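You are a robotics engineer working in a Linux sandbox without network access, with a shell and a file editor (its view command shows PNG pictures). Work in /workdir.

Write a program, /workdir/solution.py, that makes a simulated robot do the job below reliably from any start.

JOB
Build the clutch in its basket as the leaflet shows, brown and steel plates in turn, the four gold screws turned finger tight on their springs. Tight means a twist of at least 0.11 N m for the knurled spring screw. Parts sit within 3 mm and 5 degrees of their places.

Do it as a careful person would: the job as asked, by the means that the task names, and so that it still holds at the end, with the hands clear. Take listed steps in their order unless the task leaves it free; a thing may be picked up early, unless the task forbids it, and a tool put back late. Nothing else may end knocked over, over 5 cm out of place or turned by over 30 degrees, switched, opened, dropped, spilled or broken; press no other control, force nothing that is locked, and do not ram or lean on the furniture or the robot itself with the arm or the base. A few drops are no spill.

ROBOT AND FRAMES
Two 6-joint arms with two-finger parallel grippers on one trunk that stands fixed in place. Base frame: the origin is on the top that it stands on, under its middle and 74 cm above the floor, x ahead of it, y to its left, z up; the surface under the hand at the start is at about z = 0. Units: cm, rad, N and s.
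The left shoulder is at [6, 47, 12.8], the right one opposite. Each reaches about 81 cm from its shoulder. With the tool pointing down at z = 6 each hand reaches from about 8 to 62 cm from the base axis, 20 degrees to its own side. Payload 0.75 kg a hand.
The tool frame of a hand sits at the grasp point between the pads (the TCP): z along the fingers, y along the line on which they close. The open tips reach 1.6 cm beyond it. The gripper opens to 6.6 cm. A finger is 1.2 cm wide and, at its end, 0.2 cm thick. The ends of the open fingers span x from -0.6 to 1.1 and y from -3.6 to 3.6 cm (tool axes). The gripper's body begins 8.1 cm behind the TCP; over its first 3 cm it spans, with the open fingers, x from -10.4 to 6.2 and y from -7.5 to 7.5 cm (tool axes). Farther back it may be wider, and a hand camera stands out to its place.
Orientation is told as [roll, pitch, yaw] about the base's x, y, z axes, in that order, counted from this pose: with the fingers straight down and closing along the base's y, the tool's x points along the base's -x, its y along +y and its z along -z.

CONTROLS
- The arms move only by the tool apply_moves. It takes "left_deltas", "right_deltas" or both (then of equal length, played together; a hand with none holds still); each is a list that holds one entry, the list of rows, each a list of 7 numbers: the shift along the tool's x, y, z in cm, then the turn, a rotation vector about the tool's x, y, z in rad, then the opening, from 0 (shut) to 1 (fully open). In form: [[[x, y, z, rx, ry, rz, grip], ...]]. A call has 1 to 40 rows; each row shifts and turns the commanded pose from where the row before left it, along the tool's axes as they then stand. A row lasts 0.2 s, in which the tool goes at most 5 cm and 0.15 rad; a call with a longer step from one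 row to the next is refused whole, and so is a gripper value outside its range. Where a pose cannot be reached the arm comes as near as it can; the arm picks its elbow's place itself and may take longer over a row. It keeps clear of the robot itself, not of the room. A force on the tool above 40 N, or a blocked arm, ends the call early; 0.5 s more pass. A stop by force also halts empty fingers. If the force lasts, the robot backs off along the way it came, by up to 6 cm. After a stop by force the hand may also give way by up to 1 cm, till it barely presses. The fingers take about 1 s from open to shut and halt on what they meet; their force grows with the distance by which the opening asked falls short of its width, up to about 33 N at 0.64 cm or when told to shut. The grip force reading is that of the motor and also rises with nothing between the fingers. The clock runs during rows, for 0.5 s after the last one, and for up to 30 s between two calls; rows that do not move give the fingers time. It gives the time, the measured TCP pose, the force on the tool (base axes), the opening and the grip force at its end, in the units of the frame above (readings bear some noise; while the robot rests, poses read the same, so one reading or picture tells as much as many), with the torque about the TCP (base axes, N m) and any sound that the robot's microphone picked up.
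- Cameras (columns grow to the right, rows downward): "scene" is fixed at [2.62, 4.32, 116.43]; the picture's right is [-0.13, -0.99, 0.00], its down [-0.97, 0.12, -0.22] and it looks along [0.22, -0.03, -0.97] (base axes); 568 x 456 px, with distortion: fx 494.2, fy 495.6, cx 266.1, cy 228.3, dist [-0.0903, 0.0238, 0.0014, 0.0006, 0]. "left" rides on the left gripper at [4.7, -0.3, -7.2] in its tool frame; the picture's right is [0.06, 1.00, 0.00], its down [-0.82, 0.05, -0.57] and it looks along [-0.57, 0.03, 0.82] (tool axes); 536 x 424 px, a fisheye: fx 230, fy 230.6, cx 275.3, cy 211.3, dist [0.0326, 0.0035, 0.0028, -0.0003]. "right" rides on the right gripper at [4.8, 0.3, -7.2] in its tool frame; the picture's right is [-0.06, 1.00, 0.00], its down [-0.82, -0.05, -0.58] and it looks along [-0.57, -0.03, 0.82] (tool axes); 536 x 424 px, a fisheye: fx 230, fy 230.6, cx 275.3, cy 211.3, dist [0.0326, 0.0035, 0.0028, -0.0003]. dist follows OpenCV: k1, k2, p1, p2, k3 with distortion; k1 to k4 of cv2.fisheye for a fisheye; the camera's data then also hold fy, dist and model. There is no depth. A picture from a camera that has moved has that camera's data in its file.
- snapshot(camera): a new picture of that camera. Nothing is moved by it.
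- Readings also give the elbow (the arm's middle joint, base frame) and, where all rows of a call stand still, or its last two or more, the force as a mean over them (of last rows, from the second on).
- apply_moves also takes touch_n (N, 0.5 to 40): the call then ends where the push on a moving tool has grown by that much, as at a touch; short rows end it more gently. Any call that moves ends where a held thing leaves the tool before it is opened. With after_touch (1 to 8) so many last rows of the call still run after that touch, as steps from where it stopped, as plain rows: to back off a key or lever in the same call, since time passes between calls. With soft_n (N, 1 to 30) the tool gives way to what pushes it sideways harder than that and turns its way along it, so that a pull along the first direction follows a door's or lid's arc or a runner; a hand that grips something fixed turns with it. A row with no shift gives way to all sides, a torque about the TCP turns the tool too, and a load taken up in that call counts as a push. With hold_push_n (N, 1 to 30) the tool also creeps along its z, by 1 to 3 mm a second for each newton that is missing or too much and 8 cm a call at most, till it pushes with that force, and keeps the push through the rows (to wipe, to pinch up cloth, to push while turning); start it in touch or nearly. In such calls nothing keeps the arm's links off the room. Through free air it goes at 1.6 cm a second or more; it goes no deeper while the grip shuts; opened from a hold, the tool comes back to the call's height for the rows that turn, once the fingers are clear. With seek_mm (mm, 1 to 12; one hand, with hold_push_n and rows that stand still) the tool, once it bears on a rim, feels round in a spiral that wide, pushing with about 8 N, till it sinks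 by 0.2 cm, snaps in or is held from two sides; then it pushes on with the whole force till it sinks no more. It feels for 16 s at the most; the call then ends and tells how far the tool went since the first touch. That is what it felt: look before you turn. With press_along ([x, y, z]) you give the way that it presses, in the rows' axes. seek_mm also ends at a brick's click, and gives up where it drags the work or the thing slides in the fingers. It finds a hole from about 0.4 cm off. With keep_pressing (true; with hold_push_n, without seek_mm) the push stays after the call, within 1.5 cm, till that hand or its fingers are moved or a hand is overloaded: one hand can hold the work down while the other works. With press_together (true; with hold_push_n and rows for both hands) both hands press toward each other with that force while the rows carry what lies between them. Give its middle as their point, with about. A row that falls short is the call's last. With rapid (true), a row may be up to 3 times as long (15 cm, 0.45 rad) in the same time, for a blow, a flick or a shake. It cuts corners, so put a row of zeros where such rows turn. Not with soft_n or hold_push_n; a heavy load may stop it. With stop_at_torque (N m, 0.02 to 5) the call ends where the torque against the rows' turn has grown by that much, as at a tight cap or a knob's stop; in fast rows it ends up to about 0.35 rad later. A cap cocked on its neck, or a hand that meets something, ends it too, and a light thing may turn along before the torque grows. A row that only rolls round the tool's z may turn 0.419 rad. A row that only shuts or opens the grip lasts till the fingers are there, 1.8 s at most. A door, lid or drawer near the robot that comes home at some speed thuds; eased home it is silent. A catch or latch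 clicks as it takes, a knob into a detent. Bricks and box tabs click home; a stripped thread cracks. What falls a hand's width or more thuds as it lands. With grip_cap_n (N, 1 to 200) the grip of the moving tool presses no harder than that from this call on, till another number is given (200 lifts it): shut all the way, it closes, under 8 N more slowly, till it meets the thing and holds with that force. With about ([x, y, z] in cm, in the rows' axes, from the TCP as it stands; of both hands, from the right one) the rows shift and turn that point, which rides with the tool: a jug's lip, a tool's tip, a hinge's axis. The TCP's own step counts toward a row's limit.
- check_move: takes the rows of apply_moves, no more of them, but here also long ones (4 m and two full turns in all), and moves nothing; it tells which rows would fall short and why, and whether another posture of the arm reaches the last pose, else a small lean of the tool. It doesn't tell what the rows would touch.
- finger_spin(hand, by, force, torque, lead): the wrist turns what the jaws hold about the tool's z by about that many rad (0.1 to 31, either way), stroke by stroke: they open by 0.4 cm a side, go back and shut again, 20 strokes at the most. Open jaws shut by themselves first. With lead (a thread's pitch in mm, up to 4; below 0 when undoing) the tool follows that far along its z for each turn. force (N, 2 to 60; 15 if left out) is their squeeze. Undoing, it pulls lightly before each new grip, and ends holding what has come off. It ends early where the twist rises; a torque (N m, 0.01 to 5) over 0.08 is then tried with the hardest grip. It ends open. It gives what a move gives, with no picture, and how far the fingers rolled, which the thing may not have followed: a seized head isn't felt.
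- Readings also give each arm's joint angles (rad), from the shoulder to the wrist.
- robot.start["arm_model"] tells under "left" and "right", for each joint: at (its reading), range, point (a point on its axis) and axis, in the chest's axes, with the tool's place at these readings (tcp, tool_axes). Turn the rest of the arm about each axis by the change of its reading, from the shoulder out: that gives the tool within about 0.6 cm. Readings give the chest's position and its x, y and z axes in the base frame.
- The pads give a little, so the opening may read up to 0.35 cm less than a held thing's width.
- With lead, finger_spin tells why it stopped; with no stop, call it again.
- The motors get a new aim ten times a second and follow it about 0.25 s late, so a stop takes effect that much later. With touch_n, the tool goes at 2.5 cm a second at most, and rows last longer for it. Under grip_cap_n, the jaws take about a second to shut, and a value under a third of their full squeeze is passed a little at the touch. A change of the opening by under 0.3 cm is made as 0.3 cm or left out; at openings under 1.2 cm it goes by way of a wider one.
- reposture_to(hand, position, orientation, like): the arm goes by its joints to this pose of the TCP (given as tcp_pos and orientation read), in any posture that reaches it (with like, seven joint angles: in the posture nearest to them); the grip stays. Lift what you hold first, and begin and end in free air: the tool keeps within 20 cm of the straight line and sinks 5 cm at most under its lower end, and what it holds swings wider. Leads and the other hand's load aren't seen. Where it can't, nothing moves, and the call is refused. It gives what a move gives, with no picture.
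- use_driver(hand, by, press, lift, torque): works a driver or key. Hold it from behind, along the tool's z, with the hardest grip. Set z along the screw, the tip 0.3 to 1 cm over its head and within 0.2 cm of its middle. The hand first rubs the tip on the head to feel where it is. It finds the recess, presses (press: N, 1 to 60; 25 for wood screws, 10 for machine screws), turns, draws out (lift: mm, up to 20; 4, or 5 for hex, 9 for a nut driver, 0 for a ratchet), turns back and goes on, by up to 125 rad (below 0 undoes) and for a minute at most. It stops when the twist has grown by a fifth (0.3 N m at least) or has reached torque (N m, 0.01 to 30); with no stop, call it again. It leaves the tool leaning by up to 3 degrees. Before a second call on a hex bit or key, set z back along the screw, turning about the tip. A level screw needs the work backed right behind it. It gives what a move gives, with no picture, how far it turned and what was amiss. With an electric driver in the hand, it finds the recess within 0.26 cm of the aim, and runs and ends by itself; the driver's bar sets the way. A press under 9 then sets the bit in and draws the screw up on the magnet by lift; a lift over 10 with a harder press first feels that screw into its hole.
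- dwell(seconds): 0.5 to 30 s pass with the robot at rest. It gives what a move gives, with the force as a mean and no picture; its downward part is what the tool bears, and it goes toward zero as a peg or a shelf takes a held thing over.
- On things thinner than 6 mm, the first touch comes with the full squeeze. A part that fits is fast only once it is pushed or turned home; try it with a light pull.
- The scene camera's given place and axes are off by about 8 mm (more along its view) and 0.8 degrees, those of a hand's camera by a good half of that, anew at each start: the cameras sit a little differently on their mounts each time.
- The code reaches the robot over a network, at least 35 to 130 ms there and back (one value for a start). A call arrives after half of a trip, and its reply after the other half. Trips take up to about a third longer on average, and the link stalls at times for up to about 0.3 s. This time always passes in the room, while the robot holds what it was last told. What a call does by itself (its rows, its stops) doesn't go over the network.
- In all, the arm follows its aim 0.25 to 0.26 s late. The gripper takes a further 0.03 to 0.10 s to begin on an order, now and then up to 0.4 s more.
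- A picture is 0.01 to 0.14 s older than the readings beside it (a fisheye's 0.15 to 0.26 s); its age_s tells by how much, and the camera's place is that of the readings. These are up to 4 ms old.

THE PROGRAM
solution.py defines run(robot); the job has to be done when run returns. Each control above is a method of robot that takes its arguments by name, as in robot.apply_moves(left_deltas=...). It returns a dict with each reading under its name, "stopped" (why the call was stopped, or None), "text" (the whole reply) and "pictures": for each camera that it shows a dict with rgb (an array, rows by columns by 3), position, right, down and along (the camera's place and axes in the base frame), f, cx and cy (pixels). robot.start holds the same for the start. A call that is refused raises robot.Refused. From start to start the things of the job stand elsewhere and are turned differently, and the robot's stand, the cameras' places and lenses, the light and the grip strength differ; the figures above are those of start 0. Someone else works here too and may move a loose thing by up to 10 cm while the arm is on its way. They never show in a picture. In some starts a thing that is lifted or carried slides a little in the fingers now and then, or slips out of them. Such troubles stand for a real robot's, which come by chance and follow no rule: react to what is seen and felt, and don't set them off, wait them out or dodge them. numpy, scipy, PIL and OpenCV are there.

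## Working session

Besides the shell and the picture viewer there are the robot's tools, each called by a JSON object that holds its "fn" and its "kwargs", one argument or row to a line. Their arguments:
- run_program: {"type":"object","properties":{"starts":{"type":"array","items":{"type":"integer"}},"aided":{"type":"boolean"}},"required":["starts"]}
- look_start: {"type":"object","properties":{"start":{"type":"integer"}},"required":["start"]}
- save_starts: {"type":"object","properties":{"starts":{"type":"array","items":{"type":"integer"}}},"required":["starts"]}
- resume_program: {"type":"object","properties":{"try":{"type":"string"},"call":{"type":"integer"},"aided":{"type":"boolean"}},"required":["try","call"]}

Start 0 reads:
t: 0.0
left_tcp_pos: [31.62, 15.81, 28.4]
left_orientation: [0.014, 0.012, -0.004]
left_force: [0.1, 0.7, 0.2]
left_torque: [0.01, -0.01, -0.01]
left_grip_width: 6.6
left_gripper_force: 0.1
left_joint angles: [0.883, 0.195, 0.0, 1.129, 0.002, 1.836, 0.88]
left_elbow: [13.42, 38.0, 41.1]
right_tcp_pos: [32.79, -12.85, 24.73]
right_orientation: [-0.016, 0.012, 0.007]
right_force: [0.4, -0.2, -0.8]
right_torque: [0.01, -0.01, 0.02]
right_grip_width: 6.6
right_gripper_force: 0.0
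right_joint angles: [0.906, 0.284, 0.0, 1.126, 0.0, 1.751, 0.897]
right_elbow: [14.74, -35.89, 39.91]
chest position: [-0.01, -0.01, 12.8]
chest axes: [[1.0, 0.0004, 0.0], [-0.0004, 1.0, 0.0], [0.0, 0.0, 1.0]]
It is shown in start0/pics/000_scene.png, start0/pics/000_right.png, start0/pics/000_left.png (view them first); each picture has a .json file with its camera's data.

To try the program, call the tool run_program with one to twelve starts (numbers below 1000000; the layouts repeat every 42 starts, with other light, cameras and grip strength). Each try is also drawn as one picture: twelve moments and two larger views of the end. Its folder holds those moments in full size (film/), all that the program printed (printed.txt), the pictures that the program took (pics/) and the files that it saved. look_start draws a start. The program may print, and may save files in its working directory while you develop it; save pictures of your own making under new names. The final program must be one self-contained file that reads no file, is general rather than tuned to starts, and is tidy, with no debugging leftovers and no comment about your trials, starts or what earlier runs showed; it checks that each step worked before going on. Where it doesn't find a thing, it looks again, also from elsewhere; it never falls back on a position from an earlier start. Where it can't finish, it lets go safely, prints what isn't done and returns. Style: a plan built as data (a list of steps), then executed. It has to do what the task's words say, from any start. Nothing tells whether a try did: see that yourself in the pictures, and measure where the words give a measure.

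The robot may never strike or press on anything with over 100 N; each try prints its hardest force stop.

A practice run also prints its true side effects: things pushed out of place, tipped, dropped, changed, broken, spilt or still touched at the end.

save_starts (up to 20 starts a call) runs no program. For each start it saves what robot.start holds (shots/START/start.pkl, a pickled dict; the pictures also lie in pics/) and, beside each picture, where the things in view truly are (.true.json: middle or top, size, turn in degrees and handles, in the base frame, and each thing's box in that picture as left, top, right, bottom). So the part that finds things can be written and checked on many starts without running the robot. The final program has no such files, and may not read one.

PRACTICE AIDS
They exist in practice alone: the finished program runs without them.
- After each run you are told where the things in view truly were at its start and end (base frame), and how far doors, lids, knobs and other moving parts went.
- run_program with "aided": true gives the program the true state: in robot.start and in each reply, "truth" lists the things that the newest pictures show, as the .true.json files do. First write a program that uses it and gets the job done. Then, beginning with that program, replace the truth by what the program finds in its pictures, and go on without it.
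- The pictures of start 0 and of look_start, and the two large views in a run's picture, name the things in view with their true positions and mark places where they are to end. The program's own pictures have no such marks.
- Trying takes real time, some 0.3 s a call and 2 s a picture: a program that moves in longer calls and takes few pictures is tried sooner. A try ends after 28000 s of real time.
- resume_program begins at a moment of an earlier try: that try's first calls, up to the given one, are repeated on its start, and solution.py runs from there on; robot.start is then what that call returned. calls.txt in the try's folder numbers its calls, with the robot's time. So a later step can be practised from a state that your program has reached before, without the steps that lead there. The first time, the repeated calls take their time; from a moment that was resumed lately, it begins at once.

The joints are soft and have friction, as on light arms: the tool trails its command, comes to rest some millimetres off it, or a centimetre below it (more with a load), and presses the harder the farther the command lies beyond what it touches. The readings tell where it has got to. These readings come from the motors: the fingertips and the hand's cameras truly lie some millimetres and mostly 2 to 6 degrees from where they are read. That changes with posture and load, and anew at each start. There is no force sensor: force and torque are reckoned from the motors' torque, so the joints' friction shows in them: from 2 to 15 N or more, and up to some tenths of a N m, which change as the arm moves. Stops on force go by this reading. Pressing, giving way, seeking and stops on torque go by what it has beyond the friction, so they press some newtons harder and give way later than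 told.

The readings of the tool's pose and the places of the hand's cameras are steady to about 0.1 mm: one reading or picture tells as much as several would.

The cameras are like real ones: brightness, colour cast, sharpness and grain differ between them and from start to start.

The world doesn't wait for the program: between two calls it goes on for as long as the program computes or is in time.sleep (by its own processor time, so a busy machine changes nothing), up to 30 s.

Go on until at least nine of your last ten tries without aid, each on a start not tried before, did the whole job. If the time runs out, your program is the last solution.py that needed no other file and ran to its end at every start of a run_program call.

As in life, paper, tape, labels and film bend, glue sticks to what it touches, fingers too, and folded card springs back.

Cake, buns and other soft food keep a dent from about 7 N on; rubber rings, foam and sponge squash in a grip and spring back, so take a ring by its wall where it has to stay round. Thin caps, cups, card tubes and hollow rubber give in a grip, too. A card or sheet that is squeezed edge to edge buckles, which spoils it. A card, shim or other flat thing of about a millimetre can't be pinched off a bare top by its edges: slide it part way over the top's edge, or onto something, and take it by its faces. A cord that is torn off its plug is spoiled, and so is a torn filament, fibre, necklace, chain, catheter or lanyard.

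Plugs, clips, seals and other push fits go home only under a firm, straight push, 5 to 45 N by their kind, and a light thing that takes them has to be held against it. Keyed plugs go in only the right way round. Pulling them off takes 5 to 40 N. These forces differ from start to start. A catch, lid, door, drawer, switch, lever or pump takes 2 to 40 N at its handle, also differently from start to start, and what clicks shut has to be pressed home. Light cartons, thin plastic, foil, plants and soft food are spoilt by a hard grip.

```bash
cd /workdir; ls -laR . | head -50; cat start0/pics/*.json; nproc; free -g; python3 -c "import sys,cv2,scipy,numpy;print(sys.version,cv2.__version__,scipy.__version__,numpy.__version__)"
```

```text
.:
total 16
drwxr-xr-x  4 agent agent 4096 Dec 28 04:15 .
drwxr-xr-x 22 root  root  4096 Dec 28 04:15 ..
drwxr-xr-x  2 agent agent 4096 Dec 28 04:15 pics
drwxr-xr-x  3 agent agent 4096 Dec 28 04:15 start0

./pics:
total 8
drwxr-xr-x 2 agent agent 4096 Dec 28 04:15 .
drwxr-xr-x 4 agent agent 4096 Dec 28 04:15 ..

./start0:
total 12
drwxr-xr-x 3 agent agent 4096 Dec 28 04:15 .
drwxr-xr-x 4 agent agent 4096 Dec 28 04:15 ..
drwxr-xr-x 2 agent agent 4096 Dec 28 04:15 pics

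./start0/pics:
total 1056
drwxr-xr-x 2 agent agent   4096 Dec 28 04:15 .
drwxr-xr-x 3 agent agent   4096 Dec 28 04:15 ..
-rw-r--r-- 1 agent agent    268 Jan  1  1970 000_left.json
-rw-r--r-- 1 agent agent 299294 Jan  1  1970 000_left.png
-rw-r--r-- 1 agent agent    274 Jan  1  1970 000_right.json
-rw-r--r-- 1 agent agent 332415 Jan  1  1970 000_right.png
-rw-r--r-- 1 agent agent    271 Jan  1  1970 000_scene.json
-rw-r--r-- 1 agent agent 419320 Jan  1  1970 000_scene.png
{"position": [26.95, 15.4, 35.61], "right": [-0.0562, 0.9983, 0.0136], "down": [0.8239, 0.0386, 0.5654], "along": [0.564, 0.043, -0.8247], "f": 230.0, "cx": 275.3, "cy": 211.3, "fy": 230.6, "dist": [0.0326, 0.0035, 0.0028, -0.0003], "model": "fisheye", "age_s": 0.207}{"position": [28.15, -12.47, 32.02], "right": [0.0527, 0.9985, -0.0165], "down": [0.8236, -0.0342, 0.5661], "along": [0.5647, -0.0434, -0.8242], "f": 230.0, "cx": 275.3, "cy": 211.3, "fy": 230.6, "dist": [0.0326, 0.0035, 0.0028, -0.0003], "model": "fisheye", "age_s": 0.206}{"position": [2.62, 4.32, 116.43], "right": [-0.1252, -0.9921, 0.0], "down": [-0.9673, 0.122, -0.2225], "along": [0.2208, -0.0279, -0.9749], "f": 494.2, "cx": 266.1, "cy": 228.3, "fy": 495.6, "dist": [-0.0903, 0.0238, 0.0014, 0.0006, 0], "model": "radial", "age_s": 0.04}2
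               total        used        free      shared  buff/cache   available
Mem:               3           0           3           0           0           3
Swap:              0           0           0
3.13.15 (main, Aug  5 2026, 12:25:43) [GCC 15.3.0] 4.12.0 1.16.1 2.3.5
```

View /workdir/start0/pics/000_scene.png

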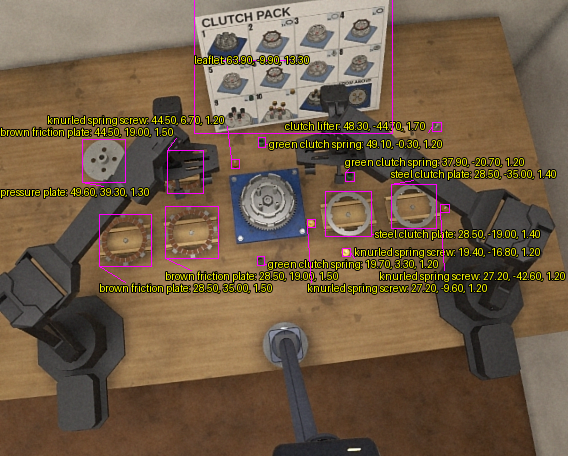

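View /workdir/start0/pics/000_right.png

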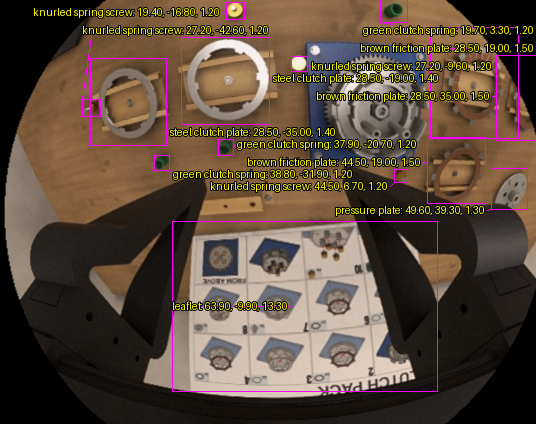

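View /workdir/start0/pics/000_left.png

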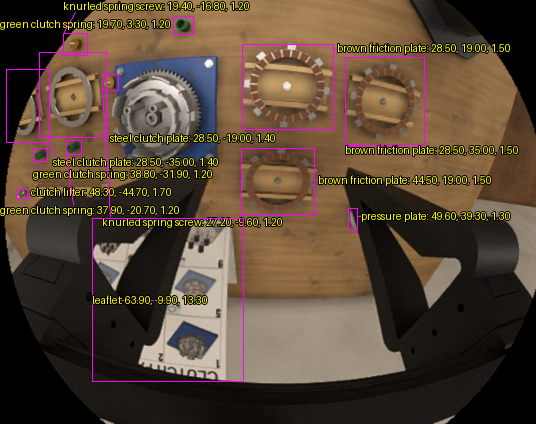

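{"fn": "save_starts", "kwargs": {
  "starts": [0,1,2,3,4,5,6,7,8,9,10,11,12,13,14,15,16,17,18,19]
}}

```text
shots/0: start.pkl, pics/000_scene.true.json, pics/000_right.true.json, pics/000_left.true.json
shots/1: start.pkl, pics/000_scene.true.json, pics/000_right.true.json, pics/000_left.true.json
shots/2: start.pkl, pics/000_scene.true.json, pics/000_right.true.json, pics/000_left.true.json
shots/3: start.pkl, pics/000_scene.true.json, pics/000_right.true.json, pics/000_left.true.json
shots/4: start.pkl, pics/000_scene.true.json, pics/000_right.true.json, pics/000_left.true.json
shots/5: start.pkl, pics/000_scene.true.json, pics/000_right.true.json, pics/000_left.true.json
shots/6: start.pkl, pics/000_scene.true.json, pics/000_right.true.json, pics/000_left.true.json
shots/7: start.pkl, pics/000_scene.true.json, pics/000_right.true.json, pics/000_left.true.json
shots/8: start.pkl, pics/000_scene.true.json, pics/000_right.true.json, pics/000_left.true.json
shots/9: start.pkl, pics/000_scene.true.json, pics/000_right.true.json, pics/000_left.true.json
shots/10: start.pkl, pics/000_scene.true.json, pics/000_right.true.json, pics/000_left.true.json
shots/11: start.pkl, pics/000_scene.true.json, pics/000_right.true.json, pics/000_left.true.json
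shots/12: start.pkl, pics/000_scene.true.json, pics/000_right.true.json, pics/000_left.true.json
shots/13: start.pkl, pics/000_scene.true.json, pics/000_right.true.json, pics/000_left.true.json
shots/14: start.pkl, pics/000_scene.true.json, pics/000_right.true.json, pics/000_left.true.json
shots/15: start.pkl, pics/000_scene.true.json, pics/000_right.true.json, pics/000_left.true.json
shots/16: start.pkl, pics/000_scene.true.json, pics/000_right.true.json, pics/000_left.true.json
shots/17: start.pkl, pics/000_scene.true.json, pics/000_right.true.json, pics/000_left.true.json
shots/18: start.pkl, pics/000_scene.true.json, pics/000_right.true.json, pics/000_left.true.json
shots/19: start.pkl, pics/000_scene.true.json, pics/000_right.true.json, pics/000_left.true.json
```

{"fn": "look_start", "kwargs": {
  "start": 1
}}

```text
t: 0.0
left_tcp_pos: [28.29, 6.04, 28.21]
left_orientation: [0.019, 0.01, -0.004]
left_force: [-0.8, -0.3, 0.0]
left_torque: [-0.04, -0.01, -0.03]
left_grip_width: 6.6
left_gripper_force: 0.0
left_joint angles: [1.072, 0.494, 0.0, 0.672, 0.0, 1.997, 1.068]
left_elbow: [15.29, 29.89, 36.39]
right_tcp_pos: [29.93, -18.83, 29.94]
right_orientation: [-0.012, 0.012, 0.007]
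right_force: [0.4, -0.4, -0.6]
right_torque: [0.0, 0.0, 0.0]
right_grip_width: 6.6
right_gripper_force: 0.0
right_joint angles: [0.866, 0.079, 0.0, 1.234, 0.003, 1.847, 0.859]
right_elbow: [11.4, -40.7, 42.2]
chest position: [0.01, 0.01, 12.8]
chest axes: [[1.0, 0.0004, 0.0], [-0.0004, 1.0, 0.0], [0.0, 0.0, 1.0]]
pictures: runs/002_start1/pics/000_scene.png, runs/002_start1/pics/000_right.png, runs/002_start1/pics/000_left.png
```

```bash
cd /workdir; cat shots/0/pics/000_scene.true.json; echo; python3 -c "
import pickle
s=pickle.load(open('shots/0/start.pkl','rb'))
for k,v in s.items():
    if k=='pictures':
        for c,p in v.items(): print(c,{a:(b if a!='rgb' else b.shape) for a,b in p.items()})
    else: print(k,':',v)
"; ls -R runs shots/0
```

```text
{"time_s": 0.0, "things": [{"name": "brown friction plate", "centre": [28.5, 19.0, 1.5], "size": [12.6, 12.6, 0.3], "yaw": -90.0, "tilt": 0, "foot_top_z": [1.3, 1.6], "box": [165, 206, 218, 258]}, {"name": "steel clutch plate", "centre": [28.5, -19.0, 1.4], "size": [11.0, 11.0, 0.2], "yaw": -90.0, "tilt": 0, "foot_top_z": [1.3, 1.5], "box": [325, 191, 371, 236]}, {"name": "brown friction plate", "centre": [28.5, 35.0, 1.5], "size": [12.6, 12.6, 0.3], "yaw": -90.0, "tilt": 0, "foot_top_z": [1.3, 1.6], "box": [99, 214, 151, 266]}, {"name": "steel clutch plate", "centre": [28.5, -35.0, 1.4], "size": [11.0, 11.0, 0.2], "yaw": -90.0, "tilt": 0, "foot_top_z": [1.3, 1.5], "box": [391, 184, 436, 228]}, {"name": "brown friction plate", "centre": [44.5, 19.0, 1.5], "size": [12.6, 12.6, 0.3], "yaw": -90.0, "tilt": 0, "foot_top_z": [1.3, 1.6], "box": [167, 150, 203, 193]}, {"name": "clutch lifter", "centre": [48.3, -44.7, 1.7], "size": [2.2, 2.2, 3.4], "yaw": -32.0, "tilt": 0, "foot_top_z": [0.0, 3.4], "box": [432, 122, 441, 131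]}, {"name": "pressure plate", "centre": [49.6, 39.3, 1.3], "size": [11.0, 11.0, 2.6], "yaw": -138.0, "tilt": 0, "foot_top_z": [0.0, 2.6], "box": [82, 139, 125, 182]}, {"name": "green clutch spring", "centre": [38.8, -31.9, 1.2], "size": [1.8, 1.8, 2.4], "yaw": 77.0, "tilt": 0, "foot_top_z": [0.0, 2.4]}, {"name": "green clutch spring", "centre": [49.1, -0.3, 1.2], "size": [1.8, 1.8, 2.4], "yaw": -78.0, "tilt": 0, "foot_top_z": [0.0, 2.4], "box": [258, 137, 265, 147]}, {"name": "green clutch spring", "centre": [19.7, 3.3, 1.2], "size": [1.8, 1.8, 2.4], "yaw": -141.0, "tilt": 0, "foot_top_z": [0.0, 2.4], "box": [257, 256, 264, 265]}, {"name": "green clutch spring", "centre": [37.9, -20.7, 1.2], "size": [1.8, 1.8, 2.4], "yaw": 1.0, "tilt": 0, "foot_top_z": [0.0, 2.4], "box": [345, 172, 354, 181]}, {"name": "knurled spring screw", "centre": [44.5, 6.7, 1.2], "size": [1.9, 1.9, 2.4], "yaw": 86.0, "tilt": 180, "foot_top_z": [0.0, 2.5], "box": [231, 159, 239, 168]}, {"name": "knurled spring screw", "centre": [19.4, -16.8, 1.2], "size": [1.9, 1.9, 2.4], "yaw": 103.0, "tilt": 180, "foot_top_z": [0.0, 2.5], "box": [342, 248, 350, 256]}, {"name": "knurled spring screw", "centre": [27.2, -42.6, 1.2], "size": [1.9, 1.9, 2.4], "yaw": 59.0, "tilt": 180, "foot_top_z": [0.0, 2.5], "box": [440, 204, 449, 212]}, {"name": "knurled spring screw", "centre": [27.2, -9.6, 1.2], "size": [1.9, 1.9, 2.4], "yaw": 61.0, "tilt": 180, "foot_top_z": [0.0, 2.5], "box": [307, 219, 315, 227]}, {"name": "leaflet", "centre": [63.9, -9.9, 13.3], "size": [42.0, 19.3, 26.5], "yaw": -88.0, "tilt": 0, "foot_top_z": [0.0, 26.5], "box": [194, -10, 392, 133]}]}
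stopped : None
text : t: 0.0
left_tcp_pos: [31.62, 15.81, 28.4]
left_orientation: [0.014, 0.012, -0.004]
left_force: [0.1, 0.7, 0.2]
left_torque: [0.01, -0.01, -0.01]
left_grip_width: 6.6
left_gripper_force: 0.1
left_joint angles: [0.883, 0.195, 0.0, 1.129, 0.002, 1.836, 0.88]
left_elbow: [13.42, 38.0, 41.1]
right_tcp_pos: [32.79, -12.85, 24.73]
right_orientation: [-0.016, 0.012, 0.007]
right_force: [0.4, -0.2, -0.8]
right_torque: [0.01, -0.01, 0.02]
right_grip_width: 6.6
right_gripper_force: 0.0
right_joint angles: [0.906, 0.284, 0.0, 1.126, 0.0, 1.751, 0.897]
right_elbow: [14.74, -35.89, 39.91]
chest position: [-0.01, -0.01, 12.8]
chest axes: [[1.0, 0.0004, 0.0], [-0.0004, 1.0, 0.0], [0.0, 0.0, 1.0]]
t : 0.0
left_tcp_pos : [31.62, 15.81, 28.4]
left_orientation : [0.014, 0.012, -0.004]
left_force : [0.1, 0.7, 0.2]
left_torque : [0.01, -0.01, -0.01]
left_grip_width : 6.6
left_gripper_force : 0.1
left_joint angles : [0.883, 0.195, 0.0, 1.129, 0.002, 1.836, 0.88]
left_elbow : [13.42, 38.0, 41.1]
right_tcp_pos : [32.79, -12.85, 24.73]
right_orientation : [-0.016, 0.012, 0.007]
right_force : [0.4, -0.2, -0.8]
right_torque : [0.01, -0.01, 0.02]
right_grip_width : 6.6
right_gripper_force : 0.0
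right_joint angles : [0.906, 0.284, 0.0, 1.126, 0.0, 1.751, 0.897]
right_elbow : [14.74, -35.89, 39.91]
chest position : [-0.01, -0.01, 12.8]
chest axes : [[1.0, 0.0004, 0.0], [-0.0004, 1.0, 0.0], [0.0, 0.0, 1.0]]
scene {'position': array([  2.62,   4.32, 116.43]), 'right': array([-0.1252, -0.9921,  0.    ]), 'down': array([-0.9673,  0.122 , -0.2225]), 'along': array([ 0.2208, -0.0279, -0.9749]), 'f': 494.2, 'cx': 266.1, 'cy': 228.3, 'fy': 495.6, 'dist': array([-0.0903,  0.0238,  0.0014,  0.0006,  0.    ]), 'model': 'radial', 'age_s': 0.04, 'rgb': (456, 568, 3)}
right {'position': array([ 28.15, -12.47,  32.02]), 'right': array([ 0.0527,  0.9985, -0.0165]), 'down': array([ 0.8236, -0.0342,  0.5661]), 'along': array([ 0.5647, -0.0434, -0.8242]), 'f': 230.0, 'cx': 275.3, 'cy': 211.3, 'fy': 230.6, 'dist': array([ 0.0326,  0.0035,  0.0028, -0.0003]), 'model': 'fisheye', 'age_s': 0.206, 'rgb': (424, 536, 3)}
left {'position': array([26.95, 15.4 , 35.61]), 'right': array([-0.0562,  0.9983,  0.0136]), 'down': array([0.8239, 0.0386, 0.5654]), 'along': array([ 0.564 ,  0.043 , -0.8247]), 'f': 230.0, 'cx': 275.3, 'cy': 211.3, 'fy': 230.6, 'dist': array([ 0.0326,  0.0035,  0.0028, -0.0003]), 'model': 'fisheye', 'age_s': 0.207, 'rgb': (424, 536, 3)}
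arm_model : {'left': {'at': [0.88296, 0.1953, 0.0, 1.12975, 0.00157, 1.83591, 0.87877], 'range': [[-3.05433, 3.05433], [-1.81514, 1.22173], [0.0, 0.0], [0.03491, 3.10669], [-3.05433, 3.05433], [-1.8326, 2.19911], [-3.05433, 3.05433]], 'point': [[6.0, 47.0, -4.8], [6.0, 47.0, 0.0], [6.0, 47.0, 0.0], [13.4, 37.99, 28.28], [25.72, 23.0, 33.15], [31.88, 15.51, 35.58], [31.74, 15.66, 25.11]], 'axis': [[0.0, 0.0, -1.0], [0.7726, 0.6349, 0.0], [0.0, 0.0, 0.0], [0.7726, 0.6349, 0.0], [-0.6158, 0.7493, -0.2434], [0.7728, 0.6346, -0.0015], [0.0133, -0.0139, 0.9998]], 'slides': [False, False, False, False, False, False, False], 'tcp': [31.62, 15.79, 15.61], 'tool_axes': [[-0.9999, 0.0036, 0.0126], [0.0037, 0.9999, 0.0138], [-0.0125, 0.0138, -0.9998]]}, 'right': {'at': [0.90583, 0.28466, 0.0, 1.12591, 0.00052, 1.75074, 0.89797], 'range': [[-3.05433, 3.05433], [-1.81514, 1.22173], [0.0, 0.0], [0.03491, 3.10669], [-3.05433, 3.05433], [-1.8326, 2.19911], [-3.05433, 3.05433]], 'point': [[6.0, -47.0, -4.8], [6.0, -47.0, 0.0], [6.0, -47.0, 0.0], [14.73, -35.87, 27.12], [26.91, -20.34, 30.31], [33.0, -12.57, 31.91], [32.87, -12.73, 21.44]], 'axis': [[0.0, 0.0, 1.0], [-0.7869, 0.6171, 0.0], [0.0, 0.0, 0.0], [-0.7869, 0.6171, 0.0], [0.6092, 0.7768, 0.1596], [-0.7869, 0.617, 0.0005], [-0.0125, -0.0151, -0.9998]], 'slides': [False, False, False, False, False, False, False], 'tcp': [32.76, -12.87, 11.94], 'tool_axes': [[-0.9999, -0.007, 0.0118], [-0.0072, 0.9999, -0.0151], [-0.0117, -0.0151, -0.9998]]}}
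runs:
002_start1

runs/002_start1:
pics

runs/002_start1/pics:
000_left.json
000_left.png
000_right.json
000_right.png
000_scene.json
000_scene.png

shots/0:
pics
start.pkl

shots/0/pics:
000_left.json
000_left.png
000_left.true.json
000_right.json
000_right.png
000_right.true.json
000_scene.json
000_scene.png
000_scene.true.json
```

View /workdir/runs/002_start1/pics/000_scene.png

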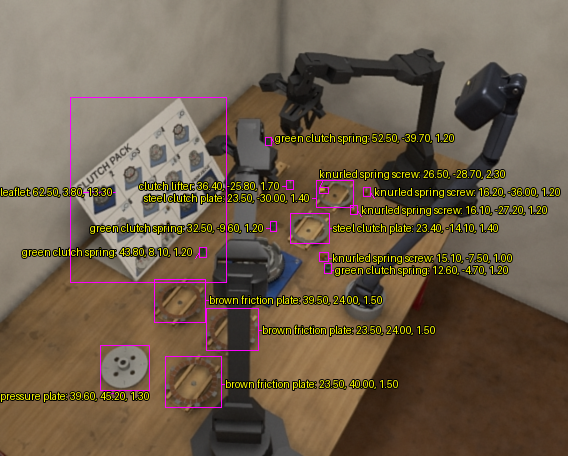

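{"fn": "save_starts", "kwargs": {
  "starts": [20,21,22,23,24,25,26,27,28,29,30,31,32,33,34,35,36,37,38,39]
}}

```text
shots/20: start.pkl, pics/000_scene.true.json, pics/000_right.true.json, pics/000_left.true.json
shots/21: start.pkl, pics/000_scene.true.json, pics/000_right.true.json, pics/000_left.true.json
shots/22: start.pkl, pics/000_scene.true.json, pics/000_right.true.json, pics/000_left.true.json
shots/23: start.pkl, pics/000_scene.true.json, pics/000_right.true.json, pics/000_left.true.json
shots/24: start.pkl, pics/000_scene.true.json, pics/000_right.true.json, pics/000_left.true.json
shots/25: start.pkl, pics/000_scene.true.json, pics/000_right.true.json, pics/000_left.true.json
shots/26: start.pkl, pics/000_scene.true.json, pics/000_right.true.json, pics/000_left.true.json
shots/27: start.pkl, pics/000_scene.true.json, pics/000_right.true.json, pics/000_left.true.json
shots/28: start.pkl, pics/000_scene.true.json, pics/000_right.true.json, pics/000_left.true.json
shots/29: start.pkl, pics/000_scene.true.json, pics/000_right.true.json, pics/000_left.true.json
shots/30: start.pkl, pics/000_scene.true.json, pics/000_right.true.json, pics/000_left.true.json
shots/31: start.pkl, pics/000_scene.true.json, pics/000_right.true.json, pics/000_left.true.json
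shots/32: start.pkl, pics/000_scene.true.json, pics/000_right.true.json, pics/000_left.true.json
shots/33: start.pkl, pics/000_scene.true.json, pics/000_right.true.json, pics/000_left.true.json
shots/34: start.pkl, pics/000_scene.true.json, pics/000_right.true.json, pics/000_left.true.json
shots/35: start.pkl, pics/000_scene.true.json, pics/000_right.true.json, pics/000_left.true.json
shots/36: start.pkl, pics/000_scene.true.json, pics/000_right.true.json, pics/000_left.true.json
shots/37: start.pkl, pics/000_scene.true.json, pics/000_right.true.json, pics/000_left.true.json
shots/38: start.pkl, pics/000_scene.true.json, pics/000_right.true.json, pics/000_left.true.json
shots/39: start.pkl, pics/000_scene.true.json, pics/000_right.true.json, pics/000_left.true.json
```

{"fn": "save_starts", "kwargs": {
  "starts": [40,41,42,43,44,84,85]
}}

```text
shots/40: start.pkl, pics/000_scene.true.json, pics/000_right.true.json, pics/000_left.true.json
shots/41: start.pkl, pics/000_scene.true.json, pics/000_right.true.json, pics/000_left.true.json
shots/42: start.pkl, pics/000_scene.true.json, pics/000_right.true.json, pics/000_left.true.json
shots/43: start.pkl, pics/000_scene.true.json, pics/000_right.true.json, pics/000_left.true.json
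shots/44: start.pkl, pics/000_scene.true.json, pics/000_right.true.json, pics/000_left.true.json
shots/84: start.pkl, pics/000_scene.true.json, pics/000_right.true.json, pics/000_left.true.json
shots/85: start.pkl, pics/000_scene.true.json, pics/000_right.true.json, pics/000_left.true.json
```

```bash
cd /workdir; mkdir -p dev; cat > dev/mont.py <<'E'
import pickle,numpy as np,cv2,sys
def load(s): return pickle.load(open(f'/workdir/shots/{s}/start.pkl','rb'))
for k in range(4):
    ims=[]
    for s in range(12*k,12*k+12):
        s={45:84,46:85,47:0}.get(s,s)
        im=load(s)['pictures']['scene']['rgb'][:,:,::-1].copy()
        im=cv2.resize(im,(500,400),interpolation=cv2.INTER_AREA)
        cv2.putText(im,str(s),(5,25),0,0.9,(0,255,255),2)
        ims.append(im)
    cv2.imwrite(f'/workdir/dev/m{k}.png',np.vstack([np.hstack(ims[i*4:i*4+4]) for i in range(3)]))
for s in list(range(45))+[84,85]:
    d=load(s);p=d['pictures']['scene']
    print(s,p['position'],p['along'],p['f'],p['rgb'].shape,d['left_tcp_pos'],d['right_tcp_pos'],d['pictures']['left']['f'],d['pictures']['left']['rgb'].shape,d['pictures']['left']['model'],d['chest position'],d['arm_model']['left']['point'][1])
E
python3 dev/mont.py
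```

```text
0 [  2.62   4.32 116.43] [ 0.2208 -0.0279 -0.9749] 494.2 (456, 568, 3) [31.62, 15.81, 28.4] [32.79, -12.85, 24.73] 230.0 (424, 536, 3) fisheye [-0.01, -0.01, 12.8] [6.0, 47.0, 0.0]
1 [-22.13  82.41 122.15] [ 0.3459 -0.5529 -0.758 ] 577.0 (456, 568, 3) [28.29, 6.04, 28.21] [29.93, -18.83, 29.94] 230.0 (424, 536, 3) fisheye [0.01, 0.01, 12.8] [6.0, 47.0, 0.0]
2 [ -4.12   1.76 106.97] [ 0.3392 -0.0213 -0.9405] 470.6 (456, 568, 3) [32.79, 13.25, 24.7] [32.57, -13.51, 24.7] 230.0 (424, 536, 3) fisheye [-0.01, 0.0, 12.82] [6.0, 47.0, 0.0]
3 [-32.81 -59.3   40.34] [ 0.6706  0.6776 -0.3019] 461.5 (456, 568, 3) [26.53, 11.57, 28.64] [33.9, -9.47, 24.69] 230.0 (424, 536, 3) fisheye [-0.02, -0.02, 12.79] [6.0, 47.0, 0.0]
4 [  4.09  -0.41 109.42] [ 0.2859 -0.0151 -0.9581] 503.8 (456, 568, 3) [31.17, 16.74, 24.77] [31.58, -15.74, 24.76] 230.0 (424, 536, 3) fisheye [-0.0, 0.0, 12.79] [6.0, 47.0, 0.0]
5 [-29.98 -59.09  82.91] [ 0.5419  0.4865 -0.6854] 544.3 (456, 568, 3) [33.42, 11.49, 24.69] [31.3, -16.3, 24.77] 230.0 (424, 536, 3) fisheye [0.01, 0.0, 12.81] [6.0, 47.0, 0.0]
6 [-52.15  74.67  90.74] [ 0.5961 -0.5627 -0.5728] 579.8 (456, 568, 3) [32.3, 14.29, 24.74] [33.28, -11.43, 24.7] 230.0 (424, 536, 3) fisheye [-0.0, -0.01, 12.81] [6.0, 47.0, 0.0]
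7 [-27.08   9.25 139.94] [ 0.3751 -0.0467 -0.9258] 583.6 (456, 568, 3) [32.74, 13.24, 24.72] [30.31, -18.07, 24.82] 230.0 (424, 536, 3) fisheye [-0.01, -0.01, 12.8] [6.0, 47.0, 0.0]
8 [ 8.7  81.56 64.92] [ 0.2528 -0.7673 -0.5894] 482.0 (456, 568, 3) [32.63, 13.72, 24.7] [32.32, -14.0, 24.7] 230.0 (424, 536, 3) fisheye [-0.0, 0.01, 12.81] [6.0, 47.0, 0.0]
9 [ 7.37 94.88 48.61] [ 0.259  -0.8675 -0.4247] 551.6 (456, 568, 3) [34.01, 9.33, 24.68] [30.19, -18.41, 28.02] 230.0 (424, 536, 3) fisheye [-0.01, -0.0, 12.8] [6.0, 47.0, 0.0]
10 [-22.13  55.98  95.85] [ 0.5079 -0.4358 -0.7431] 540.4 (456, 568, 3) [34.08, 9.28, 24.6] [32.2, -14.29, 24.76] 230.0 (424, 536, 3) fisheye [0.01, 0.01, 12.79] [6.0, 47.0, 0.0]
11 [14.71 87.5  41.79] [ 0.1726 -0.9059 -0.3866] 539.9 (456, 568, 3) [34.66, 6.54, 24.59] [30.11, -18.53, 27.12] 230.0 (424, 536, 3) fisheye [-0.0, -0.0, 12.81] [6.0, 47.0, 0.0]
12 [ -6.78   5.07 112.17] [ 0.3064 -0.0161 -0.9518] 542.6 (456, 568, 3) [34.02, 9.37, 24.62] [30.69, -17.57, 29.48] 230.0 (424, 536, 3) fisheye [-0.02, -0.01, 12.8] [6.0, 47.0, 0.0]
13 [-71.86  76.85  67.96] [ 0.7015 -0.5928 -0.3956] 571.3 (456, 568, 3) [33.28, 11.68, 24.66] [32.3, -14.07, 24.73] 230.0 (424, 536, 3) fisheye [-0.0, -0.01, 12.81] [6.0, 47.0, 0.0]
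14 [  3.98  -0.69 114.52] [ 0.2735  0.0229 -0.9616] 503.5 (456, 568, 3) [33.63, 10.91, 24.66] [34.28, -23.89, 24.87] 230.0 (424, 536, 3) fisheye [-0.03, -0.0, 12.79] [6.0, 47.0, 0.0]
15 [-36.58  74.27 111.5 ] [ 0.4817 -0.494  -0.7238] 574.3 (456, 568, 3) [32.56, 13.79, 24.76] [34.05, -8.92, 24.68] 230.0 (424, 536, 3) fisheye [0.0, 0.01, 12.8] [6.0, 47.0, 0.0]
16 [-11.58   8.42 111.45] [ 0.3234 -0.0574 -0.9445] 507.6 (456, 568, 3) [33.71, 10.45, 24.67] [32.23, -14.26, 24.75] 230.0 (424, 536, 3) fisheye [-0.0, -0.01, 12.81] [6.0, 47.0, 0.0]
17 [-57.21 102.05 138.44] [ 0.4564 -0.556  -0.6947] 583.6 (456, 568, 3) [33.64, 10.83, 24.7] [30.31, -18.18, 24.82] 230.0 (424, 536, 3) fisheye [0.01, -0.0, 12.82] [6.0, 47.0, 0.0]
18 [-29.64  51.14 127.77] [ 0.4245 -0.3652 -0.8285] 583.6 (456, 568, 3) [29.98, 46.99, 31.46] [30.06, -29.2, 32.04] 230.0 (424, 536, 3) fisheye [-0.0, -0.0, 12.81] [6.0, 47.0, 0.0]
19 [ 2.94 73.03 77.1 ] [ 0.2966 -0.6955 -0.6545] 492.5 (456, 568, 3) [39.61, 47.03, 27.36] [37.4, -32.89, 28.04] 230.0 (424, 536, 3) fisheye [0.01, 0.01, 12.8] [6.0, 47.0, 0.0]
20 [ 2.02 88.07 46.14] [ 0.247  -0.8767 -0.4128] 542.2 (456, 568, 3) [28.63, 3.19, 24.65] [29.53, -19.45, 29.92] 230.0 (424, 536, 3) fisheye [0.01, 0.01, 12.81] [6.0, 47.0, 0.0]
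21 [ 0.21 51.58 93.12] [ 0.3292 -0.4803 -0.813 ] 454.6 (456, 568, 3) [28.6, 3.34, 24.62] [36.91, -29.22, 24.81] 230.0 (424, 536, 3) fisheye [0.0, -0.01, 12.81] [6.0, 47.0, 0.0]
22 [-14.01  89.72 101.59] [ 0.3705 -0.6354 -0.6775] 583.6 (456, 568, 3) [28.04, 7.08, 27.89] [36.52, -25.45, 24.84] 230.0 (424, 536, 3) fisheye [0.0, -0.01, 12.81] [6.0, 47.0, 0.0]
23 [-11.42  12.78 107.99] [ 0.3557 -0.0351 -0.9339] 487.2 (456, 568, 3) [34.26, 23.91, 24.77] [28.3, -5.13, 27.59] 230.0 (424, 536, 3) fisheye [0.02, -0.0, 12.77] [6.0, 47.0, 0.0]
24 [-23.58 -22.67 141.57] [ 0.3723  0.1186 -0.9205] 583.6 (456, 568, 3) [28.66, 3.12, 24.63] [28.65, -20.82, 28.57] 230.0 (424, 536, 3) fisheye [-0.01, 0.0, 12.79] [6.0, 47.0, 0.0]
25 [  7.01  13.56 114.33] [ 0.1785 -0.0262 -0.9836] 437.7 (456, 568, 3) [33.21, 25.51, 24.84] [34.92, -4.78, 24.43] 230.0 (424, 536, 3) fisheye [0.02, 0.01, 12.8] [6.0, 47.0, 0.0]
26 [  1.86   7.71 109.42] [ 0.2438 -0.0413 -0.969 ] 485.5 (456, 568, 3) [34.43, 23.76, 24.87] [28.52, -3.83, 24.61] 230.0 (424, 536, 3) fisheye [-0.01, 0.0, 12.82] [6.0, 47.0, 0.0]
27 [-5.000e-02  8.986e+01  4.189e+01] [ 0.2429 -0.9074 -0.343 ] 516.3 (456, 568, 3) [34.89, 4.9, 24.59] [31.82, -27.1, 24.92] 230.0 (424, 536, 3) fisheye [-0.0, -0.0, 12.81] [6.0, 47.0, 0.0]
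28 [  8.61 -59.9   89.48] [ 0.2334  0.6013 -0.7642] 423.6 (456, 568, 3) [32.96, 12.8, 24.65] [32.3, -14.08, 24.75] 230.0 (424, 536, 3) fisheye [-0.01, 0.0, 12.79] [6.0, 47.0, 0.0]
29 [  1.62  -6.84 115.83] [ 0.2108  0.0252 -0.9772] 470.2 (456, 568, 3) [28.69, 2.76, 24.63] [33.9, -37.43, 24.93] 230.0 (424, 536, 3) fisheye [0.01, 0.02, 12.82] [6.0, 47.0, 0.0]
30 [ 6.58 95.12 38.95] [ 0.2545 -0.9007 -0.352 ] 573.7 (456, 568, 3) [28.02, 7.21, 27.35] [32.56, -26.26, 24.89] 230.0 (424, 536, 3) fisheye [-0.0, -0.01, 12.81] [6.0, 47.0, 0.0]
31 [ 4.51 69.11 80.77] [ 0.2625 -0.6635 -0.7006] 470.2 (456, 568, 3) [39.6, 46.87, 28.02] [31.09, -27.97, 28.68] 230.0 (424, 536, 3) fisheye [-0.0, -0.01, 12.82] [6.0, 47.0, 0.0]
32 [-10.04  -9.27 106.1 ] [ 0.3658  0.0193 -0.9305] 525.8 (456, 568, 3) [28.66, 3.22, 24.63] [32.05, -26.89, 29.23] 230.0 (424, 536, 3) fisheye [0.0, -0.01, 12.8] [6.0, 47.0, 0.0]
33 [ 0.7  76.55 80.96] [ 0.2636 -0.6909 -0.6732] 498.5 (456, 568, 3) [28.66, 3.0, 24.59] [28.8, -20.62, 28.53] 230.0 (424, 536, 3) fisheye [-0.0, -0.0, 12.8] [6.0, 47.0, 0.0]
34 [  2.05  -5.59 109.68] [ 0.2517  0.0446 -0.9668] 489.8 (456, 568, 3) [34.2, 8.93, 24.69] [31.0, -16.85, 24.76] 230.0 (424, 536, 3) fisheye [-0.01, 0.0, 12.81] [6.0, 47.0, 0.0]
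35 [-18.72 -70.18 122.05] [ 0.3447  0.4987 -0.7952] 576.8 (456, 568, 3) [34.58, 6.79, 24.59] [29.57, -19.38, 29.6] 230.0 (424, 536, 3) fisheye [-0.0, 0.02, 12.81] [6.0, 47.0, 0.0]
36 [-13.    -0.67 112.51] [ 0.3059  0.0253 -0.9517] 495.3 (456, 568, 3) [27.88, 7.41, 26.76] [30.49, -18.02, 29.44] 230.0 (424, 536, 3) fisheye [-0.02, -0.01, 12.79] [6.0, 47.0, 0.0]
37 [-3.8  54.81 94.23] [ 0.3296 -0.5798 -0.7451] 512.2 (456, 568, 3) [39.63, 47.13, 27.61] [37.7, -37.58, 28.28] 230.0 (424, 536, 3) fisheye [0.01, 0.01, 12.8] [6.0, 47.0, 0.0]
38 [-7.0000e-02 -3.3000e-01  1.1039e+02] [ 0.2896  0.0183 -0.957 ] 491.3 (456, 568, 3) [27.51, 8.8, 28.12] [33.36, -11.3, 24.67] 230.0 (424, 536, 3) fisheye [0.01, 0.0, 12.81] [6.0, 47.0, 0.0]
39 [ 18.39 -63.71  82.82] [ 0.1749  0.6628 -0.7281] 417.3 (456, 568, 3) [33.47, 11.3, 24.66] [31.42, -16.06, 24.79] 230.0 (424, 536, 3) fisheye [0.0, 0.0, 12.81] [6.0, 47.0, 0.0]
40 [ 0.9  76.13 72.5 ] [ 0.2944 -0.6996 -0.651 ] 489.5 (456, 568, 3) [34.77, 6.0, 24.64] [30.32, -18.11, 27.01] 230.0 (424, 536, 3) fisheye [0.02, 0.0, 12.81] [6.0, 47.0, 0.0]
41 [ -3.45   2.73 107.91] [ 0.3252 -0.0146 -0.9455] 505.3 (456, 568, 3) [33.12, 12.21, 24.7] [31.72, -15.32, 24.78] 230.0 (424, 536, 3) fisheye [-0.0, -0.02, 12.8] [6.0, 47.0, 0.0]
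42 [ 11.24 -74.15  83.74] [ 0.207  0.671 -0.712] 434.9 (456, 568, 3) [31.82, 15.36, 24.74] [27.71, -7.54, 26.89] 230.0 (424, 536, 3) fisheye [-0.01, -0.0, 12.8] [6.0, 47.0, 0.0]
43 [-23.44  -1.17 146.88] [ 0.3495  0.0193 -0.9367] 583.6 (456, 568, 3) [32.9, 13.01, 24.76] [30.6, -17.52, 24.84] 230.0 (424, 536, 3) fisheye [-0.01, 0.02, 12.8] [6.0, 47.0, 0.0]
44 [  2.12  -7.35 108.55] [ 0.2436  0.042  -0.969 ] 494.0 (456, 568, 3) [27.14, 10.08, 28.19] [33.33, -11.38, 24.63] 230.0 (424, 536, 3) fisheye [0.0, 0.0, 12.79] [6.0, 47.0, 0.0]
84 [-38.95 -70.56 113.56] [ 0.5292  0.4721 -0.7051] 583.6 (456, 568, 3) [32.35, 14.18, 24.71] [32.33, -14.08, 24.82] 230.0 (424, 536, 3) fisheye [-0.0, -0.0, 12.83] [6.0, 47.0, 0.0]
85 [-12.31  77.43 129.67] [ 0.272  -0.5189 -0.8104] 549.5 (456, 568, 3) [34.37, 8.13, 24.63] [29.12, -19.95, 27.09] 230.0 (424, 536, 3) fisheye [0.01, 0.02, 12.78] [6.0, 47.0, 0.0]
```

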